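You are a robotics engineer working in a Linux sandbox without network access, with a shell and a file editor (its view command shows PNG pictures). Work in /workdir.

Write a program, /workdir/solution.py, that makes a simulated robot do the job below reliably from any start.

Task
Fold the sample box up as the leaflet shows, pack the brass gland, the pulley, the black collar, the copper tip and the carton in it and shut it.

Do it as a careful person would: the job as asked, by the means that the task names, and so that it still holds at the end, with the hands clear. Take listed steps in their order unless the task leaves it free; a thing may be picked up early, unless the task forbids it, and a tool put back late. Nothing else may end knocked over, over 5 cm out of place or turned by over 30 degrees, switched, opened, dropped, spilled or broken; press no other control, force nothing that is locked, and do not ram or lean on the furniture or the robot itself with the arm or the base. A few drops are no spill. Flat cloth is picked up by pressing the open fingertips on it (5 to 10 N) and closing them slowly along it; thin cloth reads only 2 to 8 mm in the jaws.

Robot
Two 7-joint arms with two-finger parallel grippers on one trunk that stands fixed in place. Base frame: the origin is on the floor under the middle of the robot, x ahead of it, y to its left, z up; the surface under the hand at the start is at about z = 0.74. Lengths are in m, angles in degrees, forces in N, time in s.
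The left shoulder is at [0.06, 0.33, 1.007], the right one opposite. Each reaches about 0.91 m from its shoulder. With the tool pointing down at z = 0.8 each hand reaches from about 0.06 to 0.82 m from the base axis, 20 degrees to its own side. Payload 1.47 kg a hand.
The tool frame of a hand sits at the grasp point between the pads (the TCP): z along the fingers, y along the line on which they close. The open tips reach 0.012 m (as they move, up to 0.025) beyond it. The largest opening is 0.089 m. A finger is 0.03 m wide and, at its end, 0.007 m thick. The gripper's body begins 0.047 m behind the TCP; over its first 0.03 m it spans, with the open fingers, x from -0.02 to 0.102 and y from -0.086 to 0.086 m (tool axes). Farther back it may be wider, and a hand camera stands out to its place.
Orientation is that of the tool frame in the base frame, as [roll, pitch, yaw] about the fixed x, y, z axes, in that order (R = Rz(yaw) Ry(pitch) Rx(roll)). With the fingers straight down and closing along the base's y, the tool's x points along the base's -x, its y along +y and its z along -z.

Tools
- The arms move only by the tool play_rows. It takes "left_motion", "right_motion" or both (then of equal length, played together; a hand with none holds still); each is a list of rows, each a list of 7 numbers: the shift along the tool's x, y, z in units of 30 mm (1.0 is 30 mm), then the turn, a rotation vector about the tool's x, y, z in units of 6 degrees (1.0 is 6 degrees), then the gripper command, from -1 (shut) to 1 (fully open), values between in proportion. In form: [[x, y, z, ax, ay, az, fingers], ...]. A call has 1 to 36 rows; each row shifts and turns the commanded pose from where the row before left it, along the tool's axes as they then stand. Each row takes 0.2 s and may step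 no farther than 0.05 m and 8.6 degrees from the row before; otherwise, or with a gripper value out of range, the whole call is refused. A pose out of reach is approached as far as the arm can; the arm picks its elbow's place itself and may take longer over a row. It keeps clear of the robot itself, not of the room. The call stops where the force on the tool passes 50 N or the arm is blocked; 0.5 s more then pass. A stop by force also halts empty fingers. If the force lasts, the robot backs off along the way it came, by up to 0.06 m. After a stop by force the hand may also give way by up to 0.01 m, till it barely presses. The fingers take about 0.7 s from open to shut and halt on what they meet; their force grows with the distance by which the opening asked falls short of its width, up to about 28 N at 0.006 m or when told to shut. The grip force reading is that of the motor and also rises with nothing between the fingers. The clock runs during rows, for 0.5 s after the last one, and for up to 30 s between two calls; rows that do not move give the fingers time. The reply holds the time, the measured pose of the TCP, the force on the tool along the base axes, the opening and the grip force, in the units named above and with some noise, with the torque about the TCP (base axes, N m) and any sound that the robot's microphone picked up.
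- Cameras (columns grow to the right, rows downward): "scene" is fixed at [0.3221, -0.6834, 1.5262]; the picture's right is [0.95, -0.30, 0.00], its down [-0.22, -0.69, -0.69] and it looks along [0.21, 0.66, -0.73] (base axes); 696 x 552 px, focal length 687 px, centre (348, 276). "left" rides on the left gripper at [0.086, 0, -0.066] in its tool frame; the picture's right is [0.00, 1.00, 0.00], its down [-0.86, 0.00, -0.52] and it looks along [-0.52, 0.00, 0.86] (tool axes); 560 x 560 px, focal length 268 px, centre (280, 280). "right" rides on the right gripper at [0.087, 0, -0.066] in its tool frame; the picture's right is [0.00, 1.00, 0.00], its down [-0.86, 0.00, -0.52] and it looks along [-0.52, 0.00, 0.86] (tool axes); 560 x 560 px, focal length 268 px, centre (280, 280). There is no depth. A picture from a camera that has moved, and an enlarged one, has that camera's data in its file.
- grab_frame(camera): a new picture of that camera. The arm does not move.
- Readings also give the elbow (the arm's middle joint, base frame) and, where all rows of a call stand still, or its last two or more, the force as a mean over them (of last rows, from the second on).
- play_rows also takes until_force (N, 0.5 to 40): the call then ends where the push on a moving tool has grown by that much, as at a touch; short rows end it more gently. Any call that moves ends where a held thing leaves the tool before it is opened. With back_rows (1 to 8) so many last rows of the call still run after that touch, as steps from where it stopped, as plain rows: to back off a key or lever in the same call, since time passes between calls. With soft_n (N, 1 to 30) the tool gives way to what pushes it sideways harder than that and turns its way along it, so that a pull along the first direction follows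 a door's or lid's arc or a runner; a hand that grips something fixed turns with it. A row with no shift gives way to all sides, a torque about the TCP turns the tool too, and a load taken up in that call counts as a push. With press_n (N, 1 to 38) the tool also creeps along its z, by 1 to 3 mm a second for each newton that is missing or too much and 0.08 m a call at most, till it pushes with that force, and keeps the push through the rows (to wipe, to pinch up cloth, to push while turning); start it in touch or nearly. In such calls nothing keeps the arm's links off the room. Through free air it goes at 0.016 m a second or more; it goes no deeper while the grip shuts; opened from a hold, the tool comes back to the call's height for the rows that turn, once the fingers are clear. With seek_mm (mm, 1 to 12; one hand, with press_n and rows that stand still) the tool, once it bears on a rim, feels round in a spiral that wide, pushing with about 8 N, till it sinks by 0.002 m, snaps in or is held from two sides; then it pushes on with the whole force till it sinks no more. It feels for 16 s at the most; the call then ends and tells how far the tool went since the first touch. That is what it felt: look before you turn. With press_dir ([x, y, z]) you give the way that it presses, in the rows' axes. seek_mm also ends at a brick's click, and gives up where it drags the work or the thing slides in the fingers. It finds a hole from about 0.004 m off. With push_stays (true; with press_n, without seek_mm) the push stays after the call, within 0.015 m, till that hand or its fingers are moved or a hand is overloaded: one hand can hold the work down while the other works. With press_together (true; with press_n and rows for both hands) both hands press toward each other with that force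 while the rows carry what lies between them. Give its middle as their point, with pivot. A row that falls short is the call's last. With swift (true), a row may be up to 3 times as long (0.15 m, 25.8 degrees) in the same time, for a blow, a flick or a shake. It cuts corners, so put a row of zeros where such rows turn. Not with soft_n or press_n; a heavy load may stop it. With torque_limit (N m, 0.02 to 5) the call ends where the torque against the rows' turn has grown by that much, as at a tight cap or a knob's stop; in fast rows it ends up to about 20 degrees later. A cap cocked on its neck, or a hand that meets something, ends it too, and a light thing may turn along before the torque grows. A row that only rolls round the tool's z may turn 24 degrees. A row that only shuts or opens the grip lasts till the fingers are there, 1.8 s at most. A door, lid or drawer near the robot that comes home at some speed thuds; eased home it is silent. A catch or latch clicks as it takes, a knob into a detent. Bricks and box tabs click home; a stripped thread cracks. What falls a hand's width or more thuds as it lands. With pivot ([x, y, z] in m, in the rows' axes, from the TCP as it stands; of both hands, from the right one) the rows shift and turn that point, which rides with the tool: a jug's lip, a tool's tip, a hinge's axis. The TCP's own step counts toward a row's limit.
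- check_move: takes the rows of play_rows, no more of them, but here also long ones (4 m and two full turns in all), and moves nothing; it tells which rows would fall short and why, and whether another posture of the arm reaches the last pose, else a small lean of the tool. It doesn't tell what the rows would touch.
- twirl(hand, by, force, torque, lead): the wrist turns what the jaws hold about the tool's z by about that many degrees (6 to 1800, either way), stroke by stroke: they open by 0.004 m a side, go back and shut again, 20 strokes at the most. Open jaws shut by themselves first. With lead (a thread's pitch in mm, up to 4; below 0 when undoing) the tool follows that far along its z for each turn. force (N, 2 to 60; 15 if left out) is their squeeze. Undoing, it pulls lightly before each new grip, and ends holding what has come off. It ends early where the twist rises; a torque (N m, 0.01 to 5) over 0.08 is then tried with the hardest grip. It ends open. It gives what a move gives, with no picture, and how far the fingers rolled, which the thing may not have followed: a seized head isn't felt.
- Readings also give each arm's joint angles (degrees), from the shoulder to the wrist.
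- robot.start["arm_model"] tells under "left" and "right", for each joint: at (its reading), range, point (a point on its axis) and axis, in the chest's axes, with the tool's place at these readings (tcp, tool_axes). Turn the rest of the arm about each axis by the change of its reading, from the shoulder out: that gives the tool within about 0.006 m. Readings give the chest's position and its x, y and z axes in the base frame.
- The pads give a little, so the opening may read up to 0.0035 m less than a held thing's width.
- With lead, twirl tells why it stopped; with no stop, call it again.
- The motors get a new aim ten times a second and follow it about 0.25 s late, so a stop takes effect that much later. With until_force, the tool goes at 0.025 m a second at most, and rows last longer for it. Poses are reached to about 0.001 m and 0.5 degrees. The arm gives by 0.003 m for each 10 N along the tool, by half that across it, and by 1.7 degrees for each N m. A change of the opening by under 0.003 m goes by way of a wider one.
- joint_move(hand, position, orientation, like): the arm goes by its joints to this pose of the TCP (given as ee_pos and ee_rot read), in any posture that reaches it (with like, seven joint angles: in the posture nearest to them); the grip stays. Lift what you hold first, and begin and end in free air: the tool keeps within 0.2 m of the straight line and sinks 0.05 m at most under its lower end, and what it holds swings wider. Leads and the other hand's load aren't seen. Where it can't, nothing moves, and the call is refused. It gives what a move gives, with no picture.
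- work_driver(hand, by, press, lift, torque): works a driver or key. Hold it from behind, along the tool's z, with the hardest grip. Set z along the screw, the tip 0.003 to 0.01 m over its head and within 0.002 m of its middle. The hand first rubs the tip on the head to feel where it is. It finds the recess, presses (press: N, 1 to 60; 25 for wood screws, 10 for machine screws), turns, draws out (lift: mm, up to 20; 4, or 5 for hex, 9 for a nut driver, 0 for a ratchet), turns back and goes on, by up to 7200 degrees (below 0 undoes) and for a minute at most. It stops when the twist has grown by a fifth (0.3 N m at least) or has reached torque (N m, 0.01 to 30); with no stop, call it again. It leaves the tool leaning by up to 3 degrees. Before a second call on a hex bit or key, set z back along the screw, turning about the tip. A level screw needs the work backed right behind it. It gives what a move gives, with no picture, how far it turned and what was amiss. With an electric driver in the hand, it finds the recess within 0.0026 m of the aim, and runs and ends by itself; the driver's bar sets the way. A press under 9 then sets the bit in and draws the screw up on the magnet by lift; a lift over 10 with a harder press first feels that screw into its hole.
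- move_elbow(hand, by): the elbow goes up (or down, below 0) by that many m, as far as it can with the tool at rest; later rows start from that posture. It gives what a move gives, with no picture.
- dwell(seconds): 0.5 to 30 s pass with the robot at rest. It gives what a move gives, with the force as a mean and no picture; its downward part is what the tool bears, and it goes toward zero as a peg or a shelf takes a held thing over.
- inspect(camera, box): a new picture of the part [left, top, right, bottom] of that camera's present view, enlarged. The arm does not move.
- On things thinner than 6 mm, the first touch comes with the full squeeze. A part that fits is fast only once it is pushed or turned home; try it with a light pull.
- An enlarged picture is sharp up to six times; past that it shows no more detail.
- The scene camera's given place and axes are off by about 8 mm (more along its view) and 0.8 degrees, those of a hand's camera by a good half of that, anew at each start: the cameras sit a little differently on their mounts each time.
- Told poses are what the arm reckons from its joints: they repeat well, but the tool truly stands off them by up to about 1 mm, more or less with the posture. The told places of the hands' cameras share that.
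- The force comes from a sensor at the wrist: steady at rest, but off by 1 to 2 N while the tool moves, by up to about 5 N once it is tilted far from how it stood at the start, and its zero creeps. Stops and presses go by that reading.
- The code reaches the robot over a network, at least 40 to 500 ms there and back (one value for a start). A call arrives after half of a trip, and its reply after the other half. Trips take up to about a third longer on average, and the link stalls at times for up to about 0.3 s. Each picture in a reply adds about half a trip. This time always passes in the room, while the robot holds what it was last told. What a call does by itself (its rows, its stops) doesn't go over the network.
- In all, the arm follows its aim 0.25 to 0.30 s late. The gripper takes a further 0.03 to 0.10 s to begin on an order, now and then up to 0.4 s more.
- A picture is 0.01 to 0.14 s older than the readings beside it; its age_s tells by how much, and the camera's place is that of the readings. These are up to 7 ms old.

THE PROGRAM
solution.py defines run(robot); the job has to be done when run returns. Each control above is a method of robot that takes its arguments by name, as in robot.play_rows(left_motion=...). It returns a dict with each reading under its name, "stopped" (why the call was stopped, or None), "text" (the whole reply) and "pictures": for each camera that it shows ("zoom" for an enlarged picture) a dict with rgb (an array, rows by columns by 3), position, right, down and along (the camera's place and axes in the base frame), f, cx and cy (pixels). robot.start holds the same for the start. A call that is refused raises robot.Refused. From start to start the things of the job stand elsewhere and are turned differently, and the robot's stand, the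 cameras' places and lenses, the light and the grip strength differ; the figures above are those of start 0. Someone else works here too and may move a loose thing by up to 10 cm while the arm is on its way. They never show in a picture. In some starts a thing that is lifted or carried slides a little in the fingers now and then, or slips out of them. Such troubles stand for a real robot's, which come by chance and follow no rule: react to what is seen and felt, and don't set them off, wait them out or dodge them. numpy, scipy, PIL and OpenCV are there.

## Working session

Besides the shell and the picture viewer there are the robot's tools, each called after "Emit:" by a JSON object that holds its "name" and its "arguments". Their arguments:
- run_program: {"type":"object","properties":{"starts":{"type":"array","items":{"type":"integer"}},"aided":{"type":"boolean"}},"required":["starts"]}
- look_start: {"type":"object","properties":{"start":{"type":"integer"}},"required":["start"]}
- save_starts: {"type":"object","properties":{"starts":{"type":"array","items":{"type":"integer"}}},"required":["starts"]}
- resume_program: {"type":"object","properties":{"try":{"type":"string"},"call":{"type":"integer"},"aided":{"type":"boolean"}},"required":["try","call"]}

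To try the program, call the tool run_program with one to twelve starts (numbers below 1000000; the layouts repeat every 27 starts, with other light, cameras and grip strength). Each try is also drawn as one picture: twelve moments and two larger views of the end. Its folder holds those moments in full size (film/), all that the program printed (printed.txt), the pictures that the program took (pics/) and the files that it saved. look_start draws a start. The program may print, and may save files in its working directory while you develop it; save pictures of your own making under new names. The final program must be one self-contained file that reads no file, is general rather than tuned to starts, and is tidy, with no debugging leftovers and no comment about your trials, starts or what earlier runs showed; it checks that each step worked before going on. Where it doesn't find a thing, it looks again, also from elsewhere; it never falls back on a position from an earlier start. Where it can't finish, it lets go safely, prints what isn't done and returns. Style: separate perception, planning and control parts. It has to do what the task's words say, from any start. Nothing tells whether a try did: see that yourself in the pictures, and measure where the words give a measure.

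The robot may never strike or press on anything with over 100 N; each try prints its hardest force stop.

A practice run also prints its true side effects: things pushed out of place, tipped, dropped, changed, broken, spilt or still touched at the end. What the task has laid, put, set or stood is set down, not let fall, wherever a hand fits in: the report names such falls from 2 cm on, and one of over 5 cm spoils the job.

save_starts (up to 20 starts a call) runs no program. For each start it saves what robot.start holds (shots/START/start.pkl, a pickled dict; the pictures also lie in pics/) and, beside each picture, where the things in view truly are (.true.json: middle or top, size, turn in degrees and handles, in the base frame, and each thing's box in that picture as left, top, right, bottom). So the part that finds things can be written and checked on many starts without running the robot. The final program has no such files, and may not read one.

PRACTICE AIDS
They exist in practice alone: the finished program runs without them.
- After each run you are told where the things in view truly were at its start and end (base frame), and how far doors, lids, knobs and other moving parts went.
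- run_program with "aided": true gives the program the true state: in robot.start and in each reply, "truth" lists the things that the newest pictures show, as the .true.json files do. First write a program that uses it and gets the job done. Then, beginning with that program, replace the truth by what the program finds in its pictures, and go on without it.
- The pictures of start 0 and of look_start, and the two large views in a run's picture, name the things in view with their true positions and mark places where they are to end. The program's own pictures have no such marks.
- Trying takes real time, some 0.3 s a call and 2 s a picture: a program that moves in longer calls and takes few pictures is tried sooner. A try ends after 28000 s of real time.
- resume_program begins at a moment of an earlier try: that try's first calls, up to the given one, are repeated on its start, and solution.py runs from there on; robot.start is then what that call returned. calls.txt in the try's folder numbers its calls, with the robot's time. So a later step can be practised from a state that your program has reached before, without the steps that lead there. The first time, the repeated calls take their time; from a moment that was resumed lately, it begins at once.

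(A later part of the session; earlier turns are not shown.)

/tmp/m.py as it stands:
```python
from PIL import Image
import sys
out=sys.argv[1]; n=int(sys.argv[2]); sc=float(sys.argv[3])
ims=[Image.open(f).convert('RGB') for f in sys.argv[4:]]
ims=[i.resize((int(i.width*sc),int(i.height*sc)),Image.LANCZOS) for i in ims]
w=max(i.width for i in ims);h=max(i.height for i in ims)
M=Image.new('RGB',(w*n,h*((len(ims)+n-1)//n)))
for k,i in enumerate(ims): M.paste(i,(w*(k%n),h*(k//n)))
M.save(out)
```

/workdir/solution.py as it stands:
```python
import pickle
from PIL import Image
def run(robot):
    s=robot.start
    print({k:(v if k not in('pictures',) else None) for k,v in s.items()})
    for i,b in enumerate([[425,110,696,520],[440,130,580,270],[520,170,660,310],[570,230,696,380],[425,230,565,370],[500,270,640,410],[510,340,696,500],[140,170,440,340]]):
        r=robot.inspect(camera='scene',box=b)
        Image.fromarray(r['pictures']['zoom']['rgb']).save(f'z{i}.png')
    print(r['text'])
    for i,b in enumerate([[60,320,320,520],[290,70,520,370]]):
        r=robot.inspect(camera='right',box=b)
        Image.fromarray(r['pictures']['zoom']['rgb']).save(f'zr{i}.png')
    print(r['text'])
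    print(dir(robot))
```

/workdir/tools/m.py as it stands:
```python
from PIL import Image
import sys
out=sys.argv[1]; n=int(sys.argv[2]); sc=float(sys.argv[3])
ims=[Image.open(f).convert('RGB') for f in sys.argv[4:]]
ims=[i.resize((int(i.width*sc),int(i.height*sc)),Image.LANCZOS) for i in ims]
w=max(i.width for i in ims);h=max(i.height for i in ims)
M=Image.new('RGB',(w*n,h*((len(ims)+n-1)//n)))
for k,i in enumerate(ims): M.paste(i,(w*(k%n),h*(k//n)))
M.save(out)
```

```bash
cd /workdir; cat > tools/ls.py <<'E'
import json,glob,pickle,sys,os
import numpy as np
for s in sorted(int(x) for x in os.listdir('shots')):
    T={}
    for f in glob.glob(f'shots/{s}/pics/*.true.json'):
        for t in json.load(open(f))['things']: T[t['name']]=t
    st=pickle.load(open(f'shots/{s}/start.pkl','rb'))
    b=T['sample box']
    print(s,'box',b['centre'],b['size'],b['yaw'],'|',' '.join(f"{n[:3]}{T[n]['centre'][:2]}".replace(' ','') for n in ['brass gland','pulley','black collar','copper tip','carton'] if n in T), 'ch',st['chest position'])
    if s in (0,1,2,3,27):print('    ',[ (T[n]['size']) for n in ['brass gland','pulley','black collar','copper tip','carton'] if n in T])
names=set()
for f in glob.glob(f'shots/*/pics/*.true.json'):
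    for t in json.load(open(f))['things']: names.add(t['name'])
print(names)
E
python3 tools/ls.py
```

```text
0 box [0.448, 0.136, 0.741] [0.173, 0.138, 0.003] -84.0 | bra[0.527,0.443] pul[0.398,0.519] bla[0.461,0.326] cop[0.464,-0.158] car[0.54,-0.308] ch [0.0, -0.0, 1.0069]
     [[0.037, 0.032, 0.026], [0.048, 0.048, 0.02], [0.038, 0.038, 0.018], [0.028, 0.028, 0.03], [0.058, 0.036, 0.022]]
1 box [0.51, -0.099, 0.741] [0.173, 0.138, 0.003] -90.0 | bra[0.443,0.336] pul[0.676,0.123] bla[0.464,0.218] cop[0.675,-0.295] car[0.54,-0.379] ch [-0.0001, 0.0001, 1.0069]
     [[0.037, 0.032, 0.026], [0.048, 0.048, 0.02], [0.038, 0.038, 0.018], [0.028, 0.028, 0.03], [0.058, 0.036, 0.022]]
2 box [0.517, 0.013, 0.741] [0.173, 0.138, 0.003] -73.0 | bra[0.287,0.233] pul[0.32,0.313] bla[0.419,0.203] cop[0.546,-0.398] car[0.326,-0.368] ch [0.0002, 0.0001, 1.0068]
     [[0.037, 0.032, 0.026], [0.048, 0.048, 0.02], [0.038, 0.038, 0.018], [0.028, 0.028, 0.03], [0.058, 0.036, 0.022]]
3 box [0.571, -0.009, 0.741] [0.173, 0.138, 0.003] -44.0 | bra[0.427,0.153] pul[0.57,0.324] bla[0.434,0.267] cop[0.466,-0.241] car[0.491,-0.382] ch [-0.0001, 0.0, 1.007]
     [[0.037, 0.032, 0.026], [0.048, 0.048, 0.02], [0.038, 0.038, 0.018], [0.028, 0.028, 0.03], [0.058, 0.036, 0.022]]
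4 box [0.53, -0.056, 0.741] [0.173, 0.138, 0.003] -99.0 | bra[0.538,0.11] pul[0.399,0.075] bla[0.574,0.18] cop[0.633,-0.357] car[0.491,-0.388] ch [-0.0001, -0.0001, 1.0071]
5 box [0.537, 0.089, 0.741] [0.173, 0.138, 0.003] -72.0 | bra[0.499,0.387] pul[0.597,0.345] bla[0.52,0.469] cop[0.587,-0.172] car[0.523,-0.134] ch [0.0, -0.0, 1.0071]
6 box [0.576, 0.095, 0.741] [0.173, 0.138, 0.003] -116.0 | bra[0.592,0.48] pul[0.667,0.413] bla[0.51,0.449] cop[0.617,-0.111] car[0.53,-0.196] ch [-0.0, 0.0001, 1.007]
7 box [0.469, -0.138, 0.741] [0.173, 0.138, 0.003] -81.0 | bra[0.486,0.208] pul[0.34,0.101] bla[0.608,0.232] cop[0.669,-0.291] car[0.428,-0.314] ch [-0.0001, -0.0001, 1.007]
8 box [0.499, -0.075, 0.741] [0.173, 0.138, 0.003] -72.0 | bra[0.608,0.189] pul[0.719,0.24] bla[0.434,0.157] cop[0.562,-0.314] car[0.704,-0.203] ch [-0.0, -0.0, 1.007]
9 box [0.595, 0.017, 0.741] [0.173, 0.138, 0.003] -58.0 | bra[0.461,0.175] pul[0.309,0.086] bla[0.554,0.241] cop[0.448,-0.405] car[0.343,-0.214] ch [0.0001, -0.0001, 1.0071]
10 box [0.534, 0.009, 0.741] [0.173, 0.138, 0.003] -63.0 | bra[0.562,0.24] pul[0.661,0.232] bla[0.624,0.313] cop[0.591,-0.231] car[0.44,-0.292] ch [0.0002, -0.0002, 1.007]
11 box [0.503, 0.021, 0.741] [0.173, 0.138, 0.003] -101.0 | bra[0.526,0.219] pul[0.592,0.441] bla[0.609,0.279] cop[0.416,-0.266] car[0.558,-0.275] ch [-0.0001, -0.0001, 1.007]
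12 box [0.436, 0.088, 0.741] [0.173, 0.138, 0.003] -83.0 | bra[0.49,0.272] pul[0.32,0.292] bla[0.297,0.221] cop[0.415,-0.13] car[0.44,-0.298] ch [0.0001, 0.0001, 1.0071]
13 box [0.599, -0.067, 0.741] [0.173, 0.138, 0.003] -73.0 | bra[0.643,0.357] pul[0.499,0.159] bla[0.394,0.138] cop[0.647,-0.228] car[0.46,-0.284] ch [-0.0001, -0.0001, 1.0071]
14 box [0.552, -0.09, 0.741] [0.173, 0.138, 0.003] -93.0 | bra[0.752,0.133] pul[0.466,0.223] bla[0.573,0.113] cop[0.573,-0.375] car[0.681,-0.414] ch [0.0001, 0.0001, 1.007]
15 box [0.569, -0.081, 0.741] [0.173, 0.138, 0.003] -68.0 | bra[0.564,0.169] pul[0.579,0.268] bla[0.738,0.188] cop[0.72,-0.325] car[0.613,-0.263] ch [-0.0001, 0.0001, 1.0069]
16 box [0.56, 0.078, 0.741] [0.173, 0.138, 0.003] -71.0 | bra[0.459,0.259] pul[0.364,0.223] bla[0.605,0.258] cop[0.393,-0.137] car[0.495,-0.163] ch [-0.0002, 0.0001, 1.0071]
17 box [0.554, 0.112, 0.741] [0.173, 0.138, 0.003] 85.0 | bra[0.532,0.376] pul[0.519,0.296] bla[0.793,0.331] cop[0.527,-0.159] car[0.646,-0.045] ch [0.0003, -0.0, 1.007]
18 box [0.612, 0.128, 0.741] [0.173, 0.138, 0.003] -39.0 | bra[0.439,0.363] pul[0.42,0.189] bla[0.652,0.464] cop[0.434,-0.066] car[0.348,0.047] ch [-0.0, 0.0001, 1.0069]
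19 box [0.413, -0.075, 0.741] [0.173, 0.138, 0.003] -55.0 | bra[0.544,0.276] pul[0.263,0.084] bla[0.326,0.204] cop[0.501,-0.362] car[0.403,-0.324] ch [0.0002, -0.0001, 1.0069]
27 box [0.448, 0.136, 0.741] [0.173, 0.138, 0.003] -84.0 | bra[0.527,0.443] pul[0.398,0.518] bla[0.461,0.326] cop[0.463,-0.158] car[0.54,-0.308] ch [0.0, 0.0, 1.0069]
     [[0.037, 0.032, 0.026], [0.048, 0.048, 0.02], [0.038, 0.038, 0.018], [0.028, 0.028, 0.03], [0.058, 0.036, 0.022]]
28 box [0.51, -0.099, 0.741] [0.173, 0.138, 0.003] -90.0 | bra[0.443,0.336] pul[0.676,0.123] bla[0.464,0.218] cop[0.675,-0.295] car[0.54,-0.379] ch [0.0001, 0.0001, 1.007]
29 box [0.517, 0.013, 0.741] [0.173, 0.138, 0.003] -73.0 | bra[0.287,0.233] pul[0.32,0.313] bla[0.419,0.203] cop[0.546,-0.398] car[0.326,-0.368] ch [0.0001, 0.0002, 1.0071]
30 box [0.571, -0.009, 0.741] [0.173, 0.138, 0.003] -44.0 | bra[0.427,0.153] pul[0.57,0.324] bla[0.434,0.267] cop[0.466,-0.241] car[0.491,-0.382] ch [-0.0001, 0.0, 1.0071]
31 box [0.53, -0.056, 0.741] [0.173, 0.138, 0.003] -99.0 | bra[0.538,0.11] pul[0.399,0.075] bla[0.574,0.18] cop[0.633,-0.356] car[0.491,-0.388] ch [-0.0001, 0.0001, 1.007]
32 box [0.537, 0.089, 0.741] [0.173, 0.138, 0.003] -72.0 | bra[0.499,0.387] pul[0.597,0.345] bla[0.52,0.469] cop[0.587,-0.172] car[0.523,-0.134] ch [-0.0001, -0.0001, 1.0071]
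33 box [0.576, 0.095, 0.741] [0.173, 0.138, 0.003] -116.0 | bra[0.592,0.48] pul[0.667,0.413] bla[0.51,0.449] cop[0.617,-0.111] car[0.53,-0.196] ch [0.0001, 0.0, 1.007]
34 box [0.469, -0.138, 0.741] [0.173, 0.138, 0.003] -81.0 | bra[0.486,0.208] pul[0.34,0.101] bla[0.608,0.232] cop[0.669,-0.29] car[0.428,-0.314] ch [0.0001, 0.0002, 1.007]
35 box [0.499, -0.075, 0.741] [0.173, 0.138, 0.003] -72.0 | bra[0.608,0.189] pul[0.719,0.24] bla[0.434,0.157] cop[0.562,-0.314] car[0.704,-0.203] ch [-0.0, -0.0, 1.0068]
36 box [0.595, 0.017, 0.741] [0.173, 0.138, 0.003] -58.0 | bra[0.461,0.175] pul[0.309,0.086] bla[0.554,0.241] cop[0.448,-0.405] car[0.343,-0.214] ch [0.0001, -0.0002, 1.007]
37 box [0.534, 0.008, 0.741] [0.173, 0.138, 0.003] -63.0 | bra[0.562,0.24] pul[0.661,0.232] bla[0.624,0.312] cop[0.591,-0.231] car[0.44,-0.292] ch [-0.0001, 0.0, 1.0069]
38 box [0.503, 0.021, 0.741] [0.173, 0.138, 0.003] -101.0 | bra[0.526,0.219] pul[0.592,0.44] bla[0.609,0.278] cop[0.416,-0.266] car[0.558,-0.275] ch [-0.0, 0.0, 1.007]
39 box [0.436, 0.088, 0.741] [0.173, 0.138, 0.003] -83.0 | bra[0.49,0.272] pul[0.32,0.292] bla[0.297,0.221] cop[0.415,-0.13] car[0.44,-0.298] ch [0.0, 0.0, 1.0071]
40 box [0.599, -0.067, 0.741] [0.173, 0.138, 0.003] -73.0 | bra[0.643,0.357] pul[0.499,0.159] bla[0.394,0.138] cop[0.647,-0.228] car[0.46,-0.284] ch [-0.0, 0.0001, 1.007]
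41 box [0.552, -0.09, 0.741] [0.173, 0.138, 0.003] -93.0 | bra[0.752,0.133] pul[0.466,0.223] bla[0.573,0.113] cop[0.573,-0.375] car[0.681,-0.414] ch [0.0, -0.0002, 1.0069]
42 box [0.569, -0.081, 0.741] [0.173, 0.138, 0.003] -68.0 | bra[0.564,0.169] pul[0.579,0.268] bla[0.738,0.188] cop[0.72,-0.325] car[0.613,-0.263] ch [0.0, -0.0001, 1.0069]
43 box [0.56, 0.078, 0.741] [0.173, 0.138, 0.003] -71.0 | bra[0.459,0.259] pul[0.364,0.223] bla[0.605,0.258] cop[0.393,-0.137] car[0.495,-0.163] ch [-0.0001, 0.0, 1.0068]
44 box [0.554, 0.112, 0.741] [0.173, 0.138, 0.003] 85.0 | bra[0.532,0.376] pul[0.519,0.296] bla[0.793,0.331] cop[0.528,-0.158] car[0.646,-0.045] ch [-0.0, 0.0001, 1.0069]
45 box [0.612, 0.128, 0.741] [0.173, 0.138, 0.003] -39.0 | bra[0.439,0.363] pul[0.42,0.189] bla[0.652,0.464] cop[0.434,-0.066] car[0.348,0.047] ch [-0.0003, -0.0001, 1.0073]
46 box [0.413, -0.075, 0.741] [0.173, 0.138, 0.003] -55.0 | bra[0.544,0.276] pul[0.263,0.084] bla[0.326,0.204] cop[0.501,-0.362] car[0.403,-0.324] ch [-0.0, 0.0, 1.0068]
{'sample box', 'brass gland', 'sample box wall top', 'sample box left front ear', 'sample box lid', 'copper tip', 'black collar', 'sample box left back ear', 'sample box right front ear', 'sample box right side', 'sample box left side', 'sample box right back ear', 'sample box front wall', 'sample box back wall', 'sample box right lid wing', 'sample box inside', 'pulley', 'sample box inner wall', 'sample box left lid wing', 'carton', 'sample box lid flap'}
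```

```bash
cd /workdir; cat > tools/geo.py <<'E'
import json,glob,pickle,sys,os
import numpy as np
acc={}
for s in sorted(int(x) for x in os.listdir('shots')):
    T={}
    for f in glob.glob(f'shots/{s}/pics/*.true.json'):
        for t in json.load(open(f))['things']: T[t['name']]=t
    b=T['sample box']
    if 'sample box inner wall' not in T or 'sample box back wall' not in T: continue
    c=np.array(b['centre'])
    u=np.array(T['sample box back wall']['centre'])-np.array(T['sample box inner wall']['centre']);u[2]=0;u/=np.linalg.norm(u)
    v=np.cross([0,0,1],u)
    R=np.array([u,v,[0,0,1]])
    for n,t in T.items():
        if n.startswith('sample box '):
            for k in('centre','pivot','top'):
                if k in t: acc.setdefault((n,k),[]).append(R@(np.array(t[k])-c))
            if 'handles' in t: acc.setdefault((n,'h'),[]).append(R@(np.array(t['handles'][0])-c))
            if 'axis' in t: acc.setdefault((n,'axis'),[]).append(R@(np.array(t['axis']))/1000)
            if 'shut_open' in t: acc.setdefault((n,'so'),[]).append(np.array(t['shut_open'])/1000)
for k in sorted(acc): print(k,len(acc[k]),np.round(np.mean(acc[k],0)*1000,1))
E
python3 tools/geo.py; python3 -c "
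import pickle
for s in (0,1,6,17):
  st=pickle.load(open(f'/workdir/shots/{s}/start.pkl','rb'));print(st['left_ee_pos'],st['left_ee_rot'],st['right_ee_pos'],st['right_ee_rot'],st['left_joint angles'],st['right_joint angles'], {k:(v['f'],v['rgb'].shape,v['position']) for k,v in st['pictures'].items()})
print(st.keys())
"; pip list 2>/dev/null | head -40
```

```text
('sample box back wall', 'axis') 16 [ 0. -1.  0.]
('sample box back wall', 'centre') 16 [91.7 -0.1  0. ]
('sample box back wall', 'pivot') 16 [69.2 -0.1  0. ]
('sample box back wall', 'so') 16 [90.  0.]
('sample box front wall', 'axis') 16 [-0.  1.  0.]
('sample box front wall', 'centre') 16 [-91.7  -0.    0. ]
('sample box front wall', 'pivot') 16 [-69.1   0.1   0. ]
('sample box front wall', 'so') 16 [90.  0.]
('sample box inner wall', 'axis') 16 [-0.  1.  0.]
('sample box inner wall', 'centre') 16 [-1.431e+02 -1.000e-01  0.000e+00]
('sample box inner wall', 'h') 16 [-1.572e+02 -1.000e-01  0.000e+00]
('sample box inner wall', 'pivot') 16 [-120.8   -0.2    0. ]
('sample box inner wall', 'so') 16 [90.  0.]
('sample box inside', 'top') 16 [1.9 0.  2. ]
('sample box left back ear', 'axis') 9 [-0. -1.  0.]
('sample box left back ear', 'centre') 9 [ 91.3 108.9   0. ]
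('sample box left back ear', 'h') 9 [110.3  99.8   0. ]
('sample box left back ear', 'pivot') 9 [ 65.8 109.8   0. ]
('sample box left back ear', 'so') 9 [90.  0.]
('sample box left front ear', 'axis') 14 [-0.  1.  0.]
('sample box left front ear', 'centre') 14 [-94.3 109.    0. ]
('sample box left front ear', 'h') 14 [-116.4   99.8    0. ]
('sample box left front ear', 'pivot') 14 [-65.6 109.8   0. ]
('sample box left front ear', 'so') 14 [90.  0.]
('sample box left lid wing', 'axis') 4 [ 1. -0.  0.]
('sample box left lid wing', 'centre') 4 [181.1  98.8   0. ]
('sample box left lid wing', 'h') 4 [191.1 110.5   0. ]
('sample box left lid wing', 'pivot') 4 [178.7  81.6   0. ]
('sample box left lid wing', 'so') 4 [90.  0.]
('sample box left side', 'axis') 12 [1. 0. 0.]
('sample box left side', 'centre') 12 [1.000e-01 1.091e+02 0.000e+00]
('sample box left side', 'pivot') 12 [ 0.2 86.7  0. ]
('sample box left side', 'so') 12 [90.  0.]
('sample box lid', 'axis') 2 [-0. -1.  0.]
('sample box lid', 'centre') 2 [178.   -0.2   0. ]
('sample box lid', 'pivot') 2 [114.3  -0.5   0. ]
('sample box lid', 'so') 2 [90.  0.]
('sample box lid flap', 'axis') 1 [-0. -1.  0.]
('sample box lid flap', 'centre') 1 [260.2  -0.5   0. ]
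('sample box lid flap', 'h') 1 [271.6  -0.7   0. ]
('sample box lid flap', 'pivot') 1 [242.6  -0.8   0. ]
('sample box lid flap', 'so') 1 [90.  0.]
('sample box right back ear', 'axis') 8 [ 0. -1.  0.]
('sample box right back ear', 'centre') 8 [  91.2 -108.9    0. ]
('sample box right back ear', 'h') 8 [ 110.1 -104.6    0. ]
('sample box right back ear', 'pivot') 8 [  65.7 -109.8    0. ]
('sample box right back ear', 'so') 8 [90.  0.]
('sample box right front ear', 'axis') 15 [-0.  1.  0.]
('sample box right front ear', 'centre') 15 [ -94.2 -109.1    0. ]
('sample box right front ear', 'h') 15 [-116.5 -104.7    0. ]
('sample box right front ear', 'pivot') 15 [ -65.6 -109.8    0. ]
('sample box right front ear', 'so') 15 [90.  0.]
('sample box right lid wing', 'axis') 3 [-1. -0.  0.]
('sample box right lid wing', 'centre') 3 [181.3 -98.8   0. ]
('sample box right lid wing', 'h') 3 [ 191.4 -110.8    0. ]
('sample box right lid wing', 'pivot') 3 [178.3 -81.7   0. ]
('sample box right lid wing', 'so') 3 [90.  0.]
('sample box right side', 'axis') 12 [-1. -0.  0.]
('sample box right side', 'centre') 12 [   0.3 -109.1    0. ]
('sample box right side', 'pivot') 12 [ -0.  -86.5   0. ]
('sample box right side', 'so') 12 [90.  0.]
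('sample box wall top', 'axis') 16 [-0.  1.  0.]
('sample box wall top', 'centre') 16 [-117.5   -0.     0. ]
('sample box wall top', 'pivot') 16 [-114.    0.    0.]
('sample box wall top', 'so') 16 [90.  0.]
[0.4427, 0.4689, 1.0386] [-179.9, 0.0, -180.0] [0.3903, -0.0272, 1.0519] [-180.0, -0.1, -179.8] [-27.7, -14.0, 6.9, 119.6, 1.8, 74.3, 158.4] [39.0, -6.1, 3.3, 109.7, 0.4, 76.5, -137.9] {'scene': (687.2, (552, 696, 3), array([ 0.3221, -0.6834,  1.5262])), 'right': (268.2, (560, 560, 3), array([ 0.3034, -0.0266,  1.1191])), 'left': (268.2, (560, 560, 3), array([0.3558, 0.4699, 1.1044]))}
[0.4265, 0.1813, 1.0082] [-180.0, 0.0, 180.0] [0.4262, -0.181, 1.0451] [-180.0, 0.1, 179.9] [76.6, -24.2, -46.9, 125.6, -18.3, 72.3, -142.0] [83.3, -28.0, -49.5, 120.0, -21.4, 79.7, -138.6] {'scene': (643.1, (552, 696, 3), array([ 0.2834, -0.0831,  1.8607])), 'right': (268.2, (560, 560, 3), array([ 0.3392, -0.181 ,  1.1118])), 'left': (268.2, (560, 560, 3), array([0.3393, 0.1811, 1.0743]))}
[0.3948, 0.3595, 1.0419] [-179.7, 0.1, -179.9] [0.4611, -0.0475, 1.0342] [-179.8, 0.1, 180.0] [72.7, -56.8, -49.5, 127.6, -39.6, 95.3, -144.5] [23.7, 2.3, 11.8, 103.2, -0.7, 74.6, -144.3] {'scene': (430.4, (552, 696, 3), array([0.4047, 0.4184, 1.814 ])), 'right': (268.2, (560, 560, 3), array([ 0.3748, -0.0468,  1.1009])), 'left': (268.2, (560, 560, 3), array([0.3084, 0.3604, 1.1076]))}
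[0.4654, 0.3593, 1.0421] [-180.0, 0.0, 180.0] [0.5599, -0.0556, 1.0317] [-180.0, 0.0, -180.0] [64.3, -28.8, -55.4, 118.2, -23.8, 80.1, -163.2] [6.3, 20.6, 28.5, 82.2, -9.8, 79.7, -145.1] {'scene': (653.4, (552, 696, 3), array([ 0.3105, -0.0697,  1.8087])), 'right': (268.2, (560, 560, 3), array([ 0.4741, -0.0556,  1.0986])), 'left': (268.2, (560, 560, 3), array([0.3798, 0.3593, 1.1079]))}
dict_keys(['stopped', 'text', 'time_s', 'left_ee_pos', 'left_ee_rot', 'left_ft_force', 'left_torque', 'left_finger_gap', 'left_gripper_force', 'left_joint angles', 'left_elbow', 'right_ee_pos', 'right_ee_rot', 'right_ft_force', 'right_torque', 'right_finger_gap', 'right_gripper_force', 'right_joint angles', 'right_elbow', 'chest position', 'chest axes', 'pictures', 'arm_model'])
```

```bash
cd /workdir; python3 tools/m.py /tmp/a.png 3 0.9 shots/17/pics/000_{scene,left,right}.png shots/18/pics/000_{scene,left,right}.png
```

```text
(no output)
```

View /tmp/a.png

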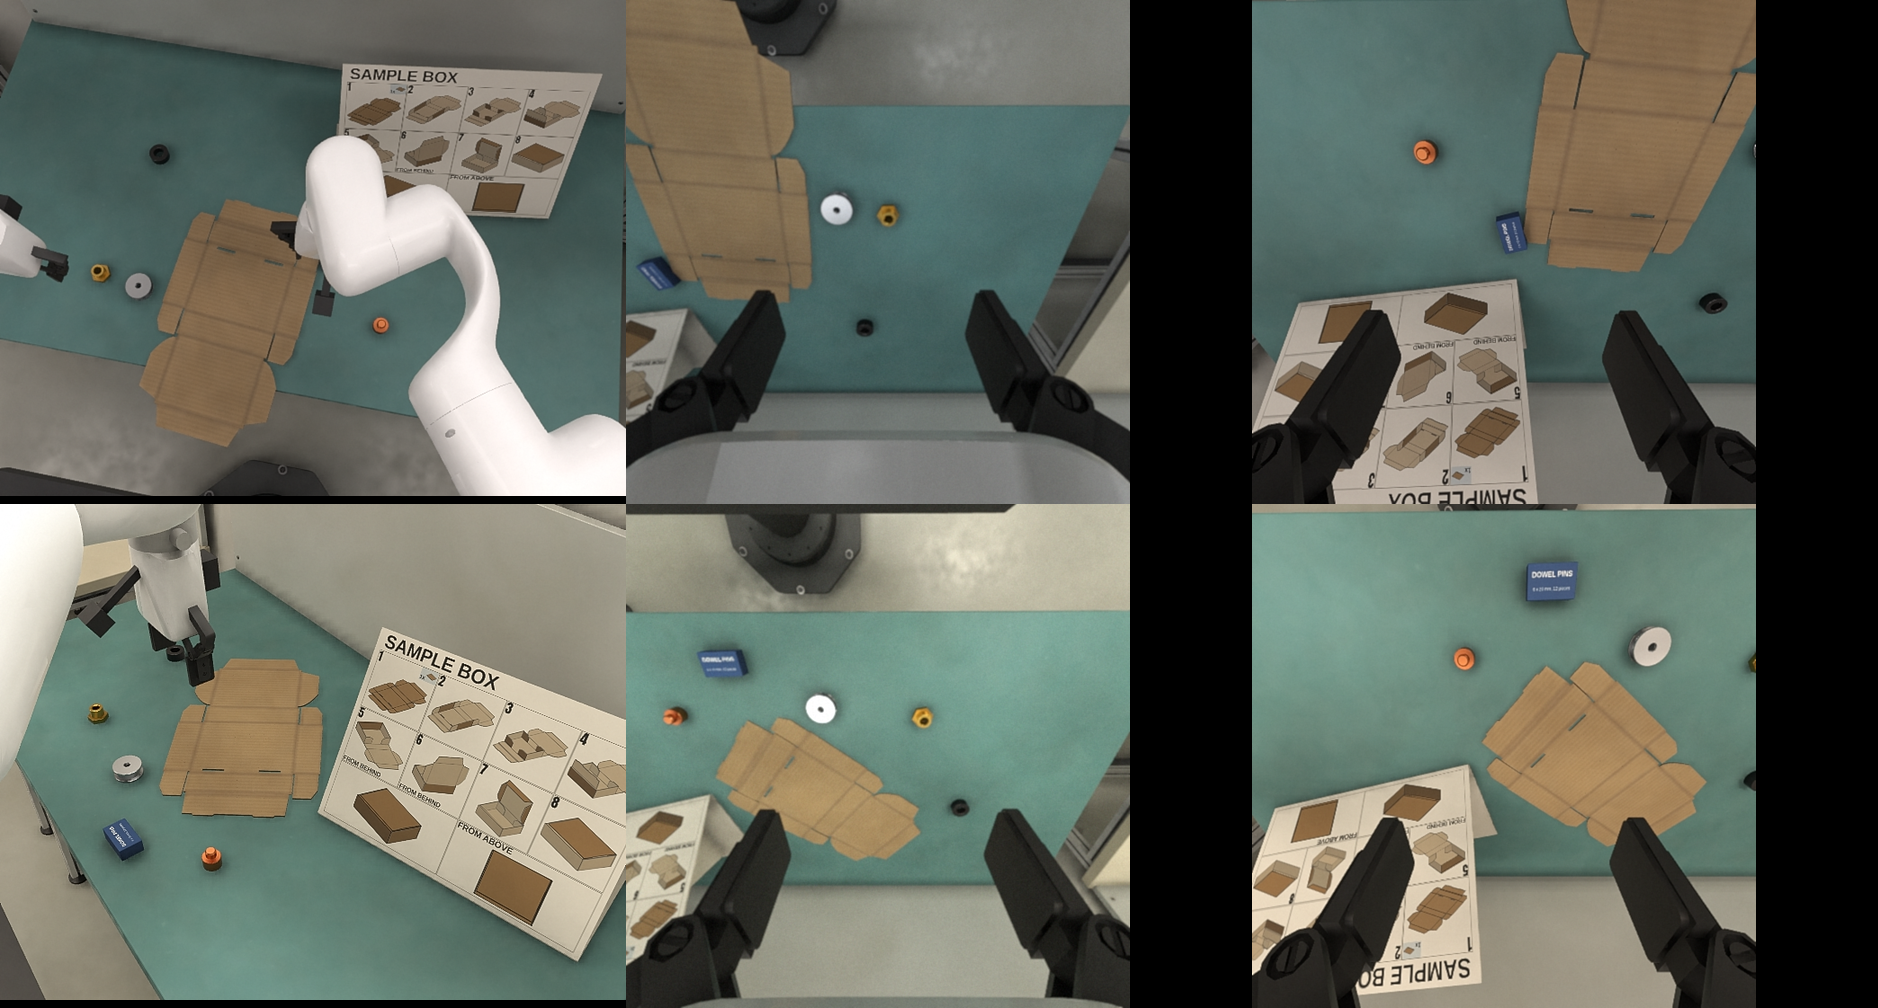

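```bash
cd /workdir; mkdir -p dev; cat > dev/lib0.py <<'E'
import time, numpy as np
from PIL import Image
from scipy.spatial.transform import Rotation as Rot
def rpy(r): return Rot.from_euler('xyz',r,degrees=True).as_matrix()
def rz(a): return Rot.from_euler('z',a,degrees=True).as_matrix()
def rot(ax,a): 
    ax=np.array(ax,float); return Rot.from_rotvec(ax/np.linalg.norm(ax)*np.radians(a)).as_matrix()
DOWN=np.diag([-1.,1,-1])
class Bot:
    def __init__(s,robot):
        s.r=robot; s.last=robot.start; s.grip={h:(1.0 if robot.start[h+'_finger_gap']>0.08 else -1.0) for h in('left','right')}; s.T={}; s.upd(robot.start); s.n=0
    def upd(s,o):
        if 'left_ee_pos' in o: s.last=o
        for t in o.get('truth',[]): s.T[t['name']]=t
        return o
    def pose(s,h): return np.array(s.last[h+'_ee_pos']),rpy(s.last[h+'_ee_rot'])
    def rows(s,h,wps,n=None):
        p,R=s.pose(h); out=[]
        for (q,Q,g) in wps:
            out.append(list(R.T@(q-p)/0.03)+list(np.degrees(Rot.from_matrix(R.T@Q).as_rotvec())/6)+[g]); p,R=q,Q
        return out
    def line(s,h,q,Q=None,g=None,step=0.045,ang=8,frm=None):
        p,R=frm or s.pose(h); q=np.array(q,float); Q=R if Q is None else Q; g=s.grip[h] if g is None else g
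        rv=Rot.from_matrix(R.T@Q).as_rotvec()
        n=max(1,int(np.ceil(max(np.linalg.norm(q-p)/step,np.degrees(np.linalg.norm(rv))/ang))))
        return [(p+(q-p)*k/n,R@Rot.from_rotvec(rv*k/n).as_matrix(),g) for k in range(1,n+1)]
    def play(s,h,wps,**kw):
        o=None
        for i in range(0,len(wps),36):
            t=time.time()
            o=s.upd(s.r.play_rows(**{h+'_motion':s.rows(h,wps[i:i+36])},**kw)); s.grip[h]=wps[min(i+35,len(wps)-1)][2]; s.n+=1
            print(s.n,h,'t',o['time_s'],'real %.1f'%(time.time()-t),o[h+'_ee_pos'],o[h+'_ee_rot'],'F',o[h+'_ft_force'],'gap',o[h+'_finger_gap'],o['stopped'] or '',list(o.get('pictures',{})))
            if o['stopped']: break
        return o
    def go(s,h,q,Q=None,g=None,step=0.045,ang=8,**kw): return s.play(h,s.line(h,q,Q,g,step,ang),**kw)
    def angles(s): return {n[11:]:t['now'] for n,t in s.T.items() if 'now' in t and abs(t['now'])>0.5}
    def box(s):
        b=s.T['sample box']; c=np.array(b['centre']); c[2]=0.74
        return c,rz(b['yaw']+90)
    def snap(s,cam,name,box=None):
        o=s.upd(s.r.inspect(camera=cam,box=box) if box else s.r.grab_frame(camera=cam))
        pic=list(o['pictures'].values())[0]; Image.fromarray(pic['rgb']).save(name+'.png'); return pic
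E
cat > dev/e1.py <<'E'
def run(robot):
    b=Bot(robot); c,B=b.box()
    W=lambda u,v,w: c+B@np.array([u,v,w])/1000
    o=b.go('left',W(0,40,80),B@DOWN,-1)
    print(o['text'])
    o=b.go('right',W(0,-150,80),B@DOWN,-1)
    o=b.go('left',W(0,40,35))
    o=b.go('left',W(0,40,15),until_force=5)
    print(o['text'])
    o=b.play('left',[(*b.pose('left'),-1)]*3,press_n=10,push_stays=True)
    print(o['text'])
    o=b.go('right',W(0,-150,35))
    o=b.go('right',W(0,-150,15),until_force=2)
    print(o['text'])
    b.snap('left','l1'); b.snap('right','r1')
    p,R=b.pose('right')
    o=b.go('right',p+[0,0,0.0005])
    o=b.go('right',p+[0,0.02,0.0005],step=0.002,until_force=4)
    print(o['text'])
    for k in range(6):
        p,R=b.pose('right')
        o=b.go('right',p+[0,0.001,0.003],step=0.002)
        print(b.angles(),b.T['sample box']['centre'],o['left_ft_force'])
    b.snap('left','l2'); b.snap('right','r2')
    print(robot.check_move(left_motion=[[0,0,-3,0,0,0,1]]))
E
cat dev/lib0.py dev/e1.py > solution.py
```

```text
(no output)
```

Emit:
{"name": "run_program", "arguments": {"starts": [1], "aided": true}}

```text
start 1: the program ran to its end; ended at 25 s after 20 calls; force stops 0; side effects: sample box is still touched; picture: runs/004_start1/film.png
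truly, at the start (base frame, m): sample box middle [0.51, -0.099, 0.741], turned -90.0 degrees; brass gland middle [0.443, 0.336, 0.753], turned -175.0 degrees; sample box inside top [0.511, -0.099, 0.743], turned -90.0 degrees; pulley middle [0.676, 0.123, 0.75], turned 132.0 degrees; black collar middle [0.464, 0.218, 0.749], turned 91.0 degrees; copper tip middle [0.675, -0.295, 0.755], turned 127.0 degrees; carton middle [0.54, -0.379, 0.751], turned 135.0 degrees; sample box right front ear middle [0.416, -0.209, 0.741], turned to -0.0 degrees (shut 90.0, open 0.0); sample box front wall middle [0.418, -0.1, 0.741], turned to -0.0 degrees (shut 90.0, open 0.0); sample box right side middle [0.51, -0.208, 0.741], turned to 0.0 degrees (shut 90.0, open 0.0); sample box wall top middle [0.392, -0.1, 0.741], turned to -0.0 degrees (shut 90.0, open 0.0); sample box left front ear middle [0.415, 0.009, 0.741], turned to -0.0 degrees (shut 90.0, open 0.0); sample box inner wall middle [0.366, -0.1, 0.741], turned to 0.0 degrees (shut 90.0, open 0.0); sample box left side middle [0.509, 0.01, 0.741], turned to 0.0 degrees (shut 90.0, open 0.0); sample box right back ear middle [0.601, -0.208, 0.741], turned to 0.0 degrees (shut 90.0, open 0.0); sample box back wall middle [0.601, -0.099, 0.741], turned to -0.0 degrees (shut 90.0, open 0.0)
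truly, at the end (base frame, m): sample box middle [0.511, -0.1, 0.741], turned -90.0 degrees; brass gland middle [0.443, 0.336, 0.753], turned -175.0 degrees; sample box inside top [0.513, -0.1, 0.743], turned -90.0 degrees; pulley middle [0.676, 0.123, 0.75], turned 132.0 degrees; black collar middle [0.464, 0.218, 0.749], turned 91.0 degrees; copper tip middle [0.675, -0.295, 0.755], turned 127.0 degrees; carton middle [0.54, -0.379, 0.751], turned 135.0 degrees; sample box right side middle [0.511, -0.21, 0.741], turned to 0.0 degrees (shut 90.0, open 0.0); sample box left side middle [0.511, 0.009, 0.741], turned to 0.0 degrees (shut 90.0, open 0.0); sample box front wall middle [0.419, -0.101, 0.741], turned to 0.0 degrees (shut 90.0, open 0.0); sample box back wall middle [0.603, -0.1, 0.741], turned to 0.0 degrees (shut 90.0, open 0.0); sample box right front ear middle [0.417, -0.21, 0.742], turned to 0.0 degrees (shut 90.0, open 0.0); sample box right back ear middle [0.602, -0.209, 0.742], turned to 0.0 degrees (shut 90.0, open 0.0); sample box left back ear middle [0.602, 0.009, 0.741], turned to 0.0 degrees (shut 90.0, open 0.0); sample box left front ear middle [0.416, 0.008, 0.742], turned to 0.0 degrees (shut 90.0, open 0.0); sample box wall top middle [0.393, -0.101, 0.742], turned to -0.0 degrees (shut 90.0, open 0.0)
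truly, parts that move: sample box right front ear turns from 90 (shut) to 0 (open) degrees: -0 at the start, -0 to -0 on the way, 0 at the end; sample box front wall turns from 90 (shut) to 0 (open) degrees: -0 at the start, -0 to -0 on the way, 0 at the end; sample box right side turns from 90 (shut) to 0 (open) degrees: 0 at the start, 0 to 0 on the way, 0 at the end; sample box wall top turns from 90 (shut) to 0 (open) degrees: -0 at the start, -0 to -0 on the way, -0 at the end; sample box left front ear turns from 90 (shut) to 0 (open) degrees: -0 at the start, -0 to -0 on the way, 0 at the end; sample box inner wall turns from 90 (shut) to 0 (open) degrees: 0 at the start, 0 to 0 on the way, 0 at the end; sample box left side turns from 90 (shut) to 0 (open) degrees: 0 at the start, 0 to 0 on the way, 0 at the end; sample box right back ear turns from 90 (shut) to 0 (open) degrees: 0 at the start, 0 to 0 on the way, 0 at the end
 0, 'foot_top_z': [0.74, 0.766]}, {'name': 'sample box inside', 'top': [0.513, -0.1, 0.743], 'size': [0.146, 0.101], 'yaw': -90.0}, {'name': 'pulley', 'centre': [0.676, 0.123, 0.75], 'size': [0.048, 0.048, 0.02], 'yaw': 132.0, 'tilt': 0, 'foot_top_z': [0.74, 0.76]}, {'name': 'black collar', 'centre': [0.464, 0.218, 0.749], 'size': [0.038, 0.038, 0.018], 'yaw': 91.0, 'tilt': 0, 'foot_top_z': [0.74, 0.758]}, {'name': 'copper tip', 'centre': [0.675, -0.295, 0.755], 'size': [0.028, 0.028, 0.03], 'yaw': 127.0, 'tilt': 0, 'foot_top_z': [0.74, 0.77]}, {'name': 'carton', 'centre': [0.54, -0.379, 0.751], 'size': [0.058, 0.036, 0.022], 'yaw': 135.0, 'tilt': 0, 'foot_top_z': [0.74, 0.762]}, {'name': 'sample box right side', 'centre': [0.511, -0.21, 0.741], 'moves': 'turns', 'axis': [-1.0, 0.0, 0.0], 'pivot': [0.511, -0.187, 0.741], 'now': 0.0, 'shut_open':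 [90.0, 0.0]}, {'name': 'sample box left side', 'centre': [0.511, 0.009, 0.741], 'moves': 'turns', 'axis': [1.0, 0.0, 0.0], 'pivot': [0.511, -0.014, 0.741], 'now': 0.0, 'shut_open': [90.0, 0.0]}, {'name': 'sample box front wall', 'centre': [0.419, -0.101, 0.741], 'moves': 'turns', 'axis': [0.0, 1.0, 0.0], 'pivot': [0.442, -0.101, 0.741], 'now': 0.0, 'shut_open': [90.0, 0.0]}, {'name': 'sample box back wall', 'centre': [0.603, -0.1, 0.741], 'moves': 'turns', 'axis': [0.0, -1.0, 0.0], 'pivot': [0.58, -0.1, 0.741], 'now': 0.0, 'shut_open': [90.0, 0.0]}, {'name': 'sample box right front ear', 'centre': [0.417, -0.21, 0.742], 'handles': [[0.395, -0.206, 0.742]], 'moves': 'turns', 'axis': [0.0, 1.0, 0.0], 'pivot': [0.446, -0.21, 0.742], 'now': 0.0, 'shut_open': [90.0, 0.0]}, {'name': 'sample box right back ear', 'centre': [0.602, -0.209, 0.742], 'handles': [[0.621, -0.205, 0.742]], 'moves': 'turns', 'axis': [0.0, -1.0, 0.0], 'pivot': [0.577, -0.21, 0.741], 'now': 0.0, 'shut_open': [90.0, 0.0]}, {'name': 'sample box left back ear', 'centre': [0.602, 0.009, 0.741], 'handles': [[0.621, 0.0, 0.742]], 'moves': 'turns', 'axis': [0.0, -1.0, 0.0], 'pivot': [0.576, 0.01, 0.741], 'now': 0.0, 'shut_open': [90.0, 0.0]}, {'name': 'sample box left front ear', 'centre': [0.416, 0.008, 0.742], 'handles': [[0.394, -0.001, 0.742]], 'moves': 'turns', 'axis': [0.0, 1.0, 0.0], 'pivot': [0.445, 0.009, 0.742], 'now': 0.0, 'shut_open': [90.0, 0.0]}, {'name': 'sample box wall top', 'centre': [0.393, -0.101, 0.742], 'moves': 'turns', 'axis': [0.0, 1.0, 0.0], 'pivot': [0.397, -0.101, 0.742], 'now': -0.0, 'shut_open': [90.0, 0.0]}], 'pictures': {}}
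```

```bash
cd /workdir; ls runs; d=$(ls -d runs/*|tail -1); ls $d $d/pics; cut -c1-600 $d/printed.txt | grep -v -e '^left_' -e '^right_' -e ^chest
```

```text
002_start0
004_start1
runs/004_start1:
calls.txt
film
film.png
l1.png
l2.png
pics
printed.txt
r1.png
r2.png
solution.py

runs/004_start1/pics:
000_left.json
000_left.png
000_right.json
000_right.png
000_scene.json
000_scene.png
010_left.json
010_left.png
011_right.json
011_right.png
022_left.json
022_left.png
023_right.json
023_right.png
1 left t 2.3 real 2.2 [0.5103, -0.0589, 0.8202] [179.8, -0.1, 180.0] F [0.4, 0.1, 0.2] gap 0.0  []
time_s: 2.3
left joints allow a turn about the tool's z of: [70.0, -290.0]
2 right t 4.5 real 2.2 [0.5095, -0.2499, 0.8206] [-179.8, -0.2, -180.0] F [-0.1, -0.3, 0.2] gap 0.0  []
3 left t 5.7 real 1.3 [0.5103, -0.0593, 0.7755] [-180.0, -0.1, 179.9] F [-0.2, 0.2, 0.2] gap 0.0  []
4 left t 7.2 real 2.5 [0.5106, -0.0586, 0.7679] [-180.0, 0.0, 180.0] F [0.2, 0.4, 0.6] gap 0.0 stopped in row 1 (left hand): the force on the tool changed by as much as was asked; the commanded pose now lies on the row's line, as far along as the tool got []
time_s: 7.2
left joints allow a turn about the tool's z of: [70.0, -350.0]
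stopped in row 1 (left hand): the force on the tool changed by as much as was asked; the commanded pose now lies on the row's line, as far along as the tool got
5 left t 8.6 real 1.7 [0.5112, -0.0595, 0.7673] [-179.9, 0.1, 180.0] F [-3.3, 3.1, 11.8] gap 0.0  []
time_s: 8.6
left joints allow a turn about the tool's z of: [70.0, -350.0]
6 right t 9.9 real 2.0 [0.5092, -0.2488, 0.7751] [-179.8, -0.1, -180.0] F [0.1, -0.1, 0.2] gap 0.0  []
7 right t 11.5 real 2.0 [0.51, -0.2493, 0.765] [-179.8, -0.1, -180.0] F [-0.1, -0.4, 1.1] gap 0.0 stopped in row 1 (right hand): the force on the tool changed by as much as was asked; the commanded pose now lies on the row's line, as far along as the tool got []
time_s: 11.5
right joints allow a turn about the tool's z of: [330.0, -50.0]
stopped in row 1 (right hand): the force on the tool changed by as much as was asked; the commanded pose now lies on the row's line, as far along as the tool got
8 right t 13.7 real 1.6 [0.51, -0.2492, 0.765] [-179.8, -0.1, -180.0] F [0.0, -0.2, 0.2] gap 0.0  []
9 right t 16.1 real 2.8 [0.5108, -0.2361, 0.7675] [-179.9, 0.0, -179.9] F [0.3, 1.1, 2.9] gap 0.0 stopped in row 8 (right hand): the force on the tool changed by as much as was asked; the commanded pose now lies on the row's line, as far along as the tool got []
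time_s: 16.1
right joints allow a turn about the tool's z of: [330.0, -50.0]
stopped in row 8 (right hand): the force on the tool changed by as much as was asked; the commanded pose now lies on the row's line, as far along as the tool got
10 right t 17.4 real 1.7 [0.5105, -0.2359, 0.7688] [-179.8, -0.1, 180.0] F [-0.2, -0.1, 0.3] gap 0.0  []
{} [0.511, -0.1, 0.741] [-2.2, 2.4, 10.3]
11 right t 18.6 real 2.0 [0.5103, -0.2347, 0.7713] [-179.8, -0.1, 180.0] F [-0.1, -0.2, 0.2] gap 0.0  []
{} [0.511, -0.1, 0.741] [-2.0, 2.3, 10.3]
12 right t 19.8 real 1.4 [0.5103, -0.2346, 0.775] [-179.8, -0.1, 180.0] F [0.2, -0.1, 0.0] gap 0.0  []
{} [0.511, -0.1, 0.741] [-2.0, 2.2, 10.1]
13 right t 21.0 real 1.4 [0.5104, -0.2331, 0.7775] [-179.8, -0.1, 180.0] F [0.1, 0.0, 0.1] gap 0.0  []
{} [0.511, -0.1, 0.741] [-2.0, 2.2, 10.2]
14 right t 22.4 real 1.6 [0.5102, -0.232, 0.7812] [-179.8, -0.1, 180.0] F [0.2, -0.2, 0.0] gap 0.0  []
{} [0.511, -0.1, 0.741] [-1.7, 2.1, 10.0]
15 right t 23.6 real 2.2 [0.5102, -0.231, 0.7828] [-179.8, -0.1, 180.0] F [0.1, -0.2, -0.1] gap 0.0  []
{} [0.511, -0.1, 0.741] [-2.0, 2.0, 10.2]
{'stopped': None, 'text': 'every row is in reach', 'every row is in reach': '', 'truth': [{'name': 'sample box', 'centre': [0.511, -0.1, 0.741], 'size': [0.173, 0.138, 0.003], 'yaw': -90.0, 'tilt': 0, 'foot_top_z': [0.74, 0.743]}, {'name': 'brass gland', 'centre': [0.443, 0.336, 0.753], 'size': [0.037, 0.032, 0.026], 'yaw': -175.0, 'tilt': 0, 'foot_top_z': [0.74, 0.766]}, {'name': 'sample box inside', 'top': [0.513, -0.1, 0.743], 'size': [0.146, 0.101], 'yaw': -90.0}, {'name': 'pulley', 'centre': [0.676, 0.123, 0.75], 'size': [0.048, 0.048, 0.02], 'yaw': 132.0, 'tilt': 0, 'foot_top_z': [0.74, 
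```

```bash
cd /workdir; d=runs/004_start1; python3 tools/m.py /tmp/a.png 2 1.3 $d/l1.png $d/r1.png; ls $d/film; python3 -c "
from PIL import Image
print(Image.open('$d/film/'+sorted(__import__('os').listdir('$d/film'))[5]).size)"
```

```text
00_0s.png
01_0s.png
02_6s.png
03_6s.png
04_12s.png
05_12s.png
06_17s.png
07_17s.png
08_22s.png
09_22s.png
10_25s.png
11_25s.png
(640, 400)
```

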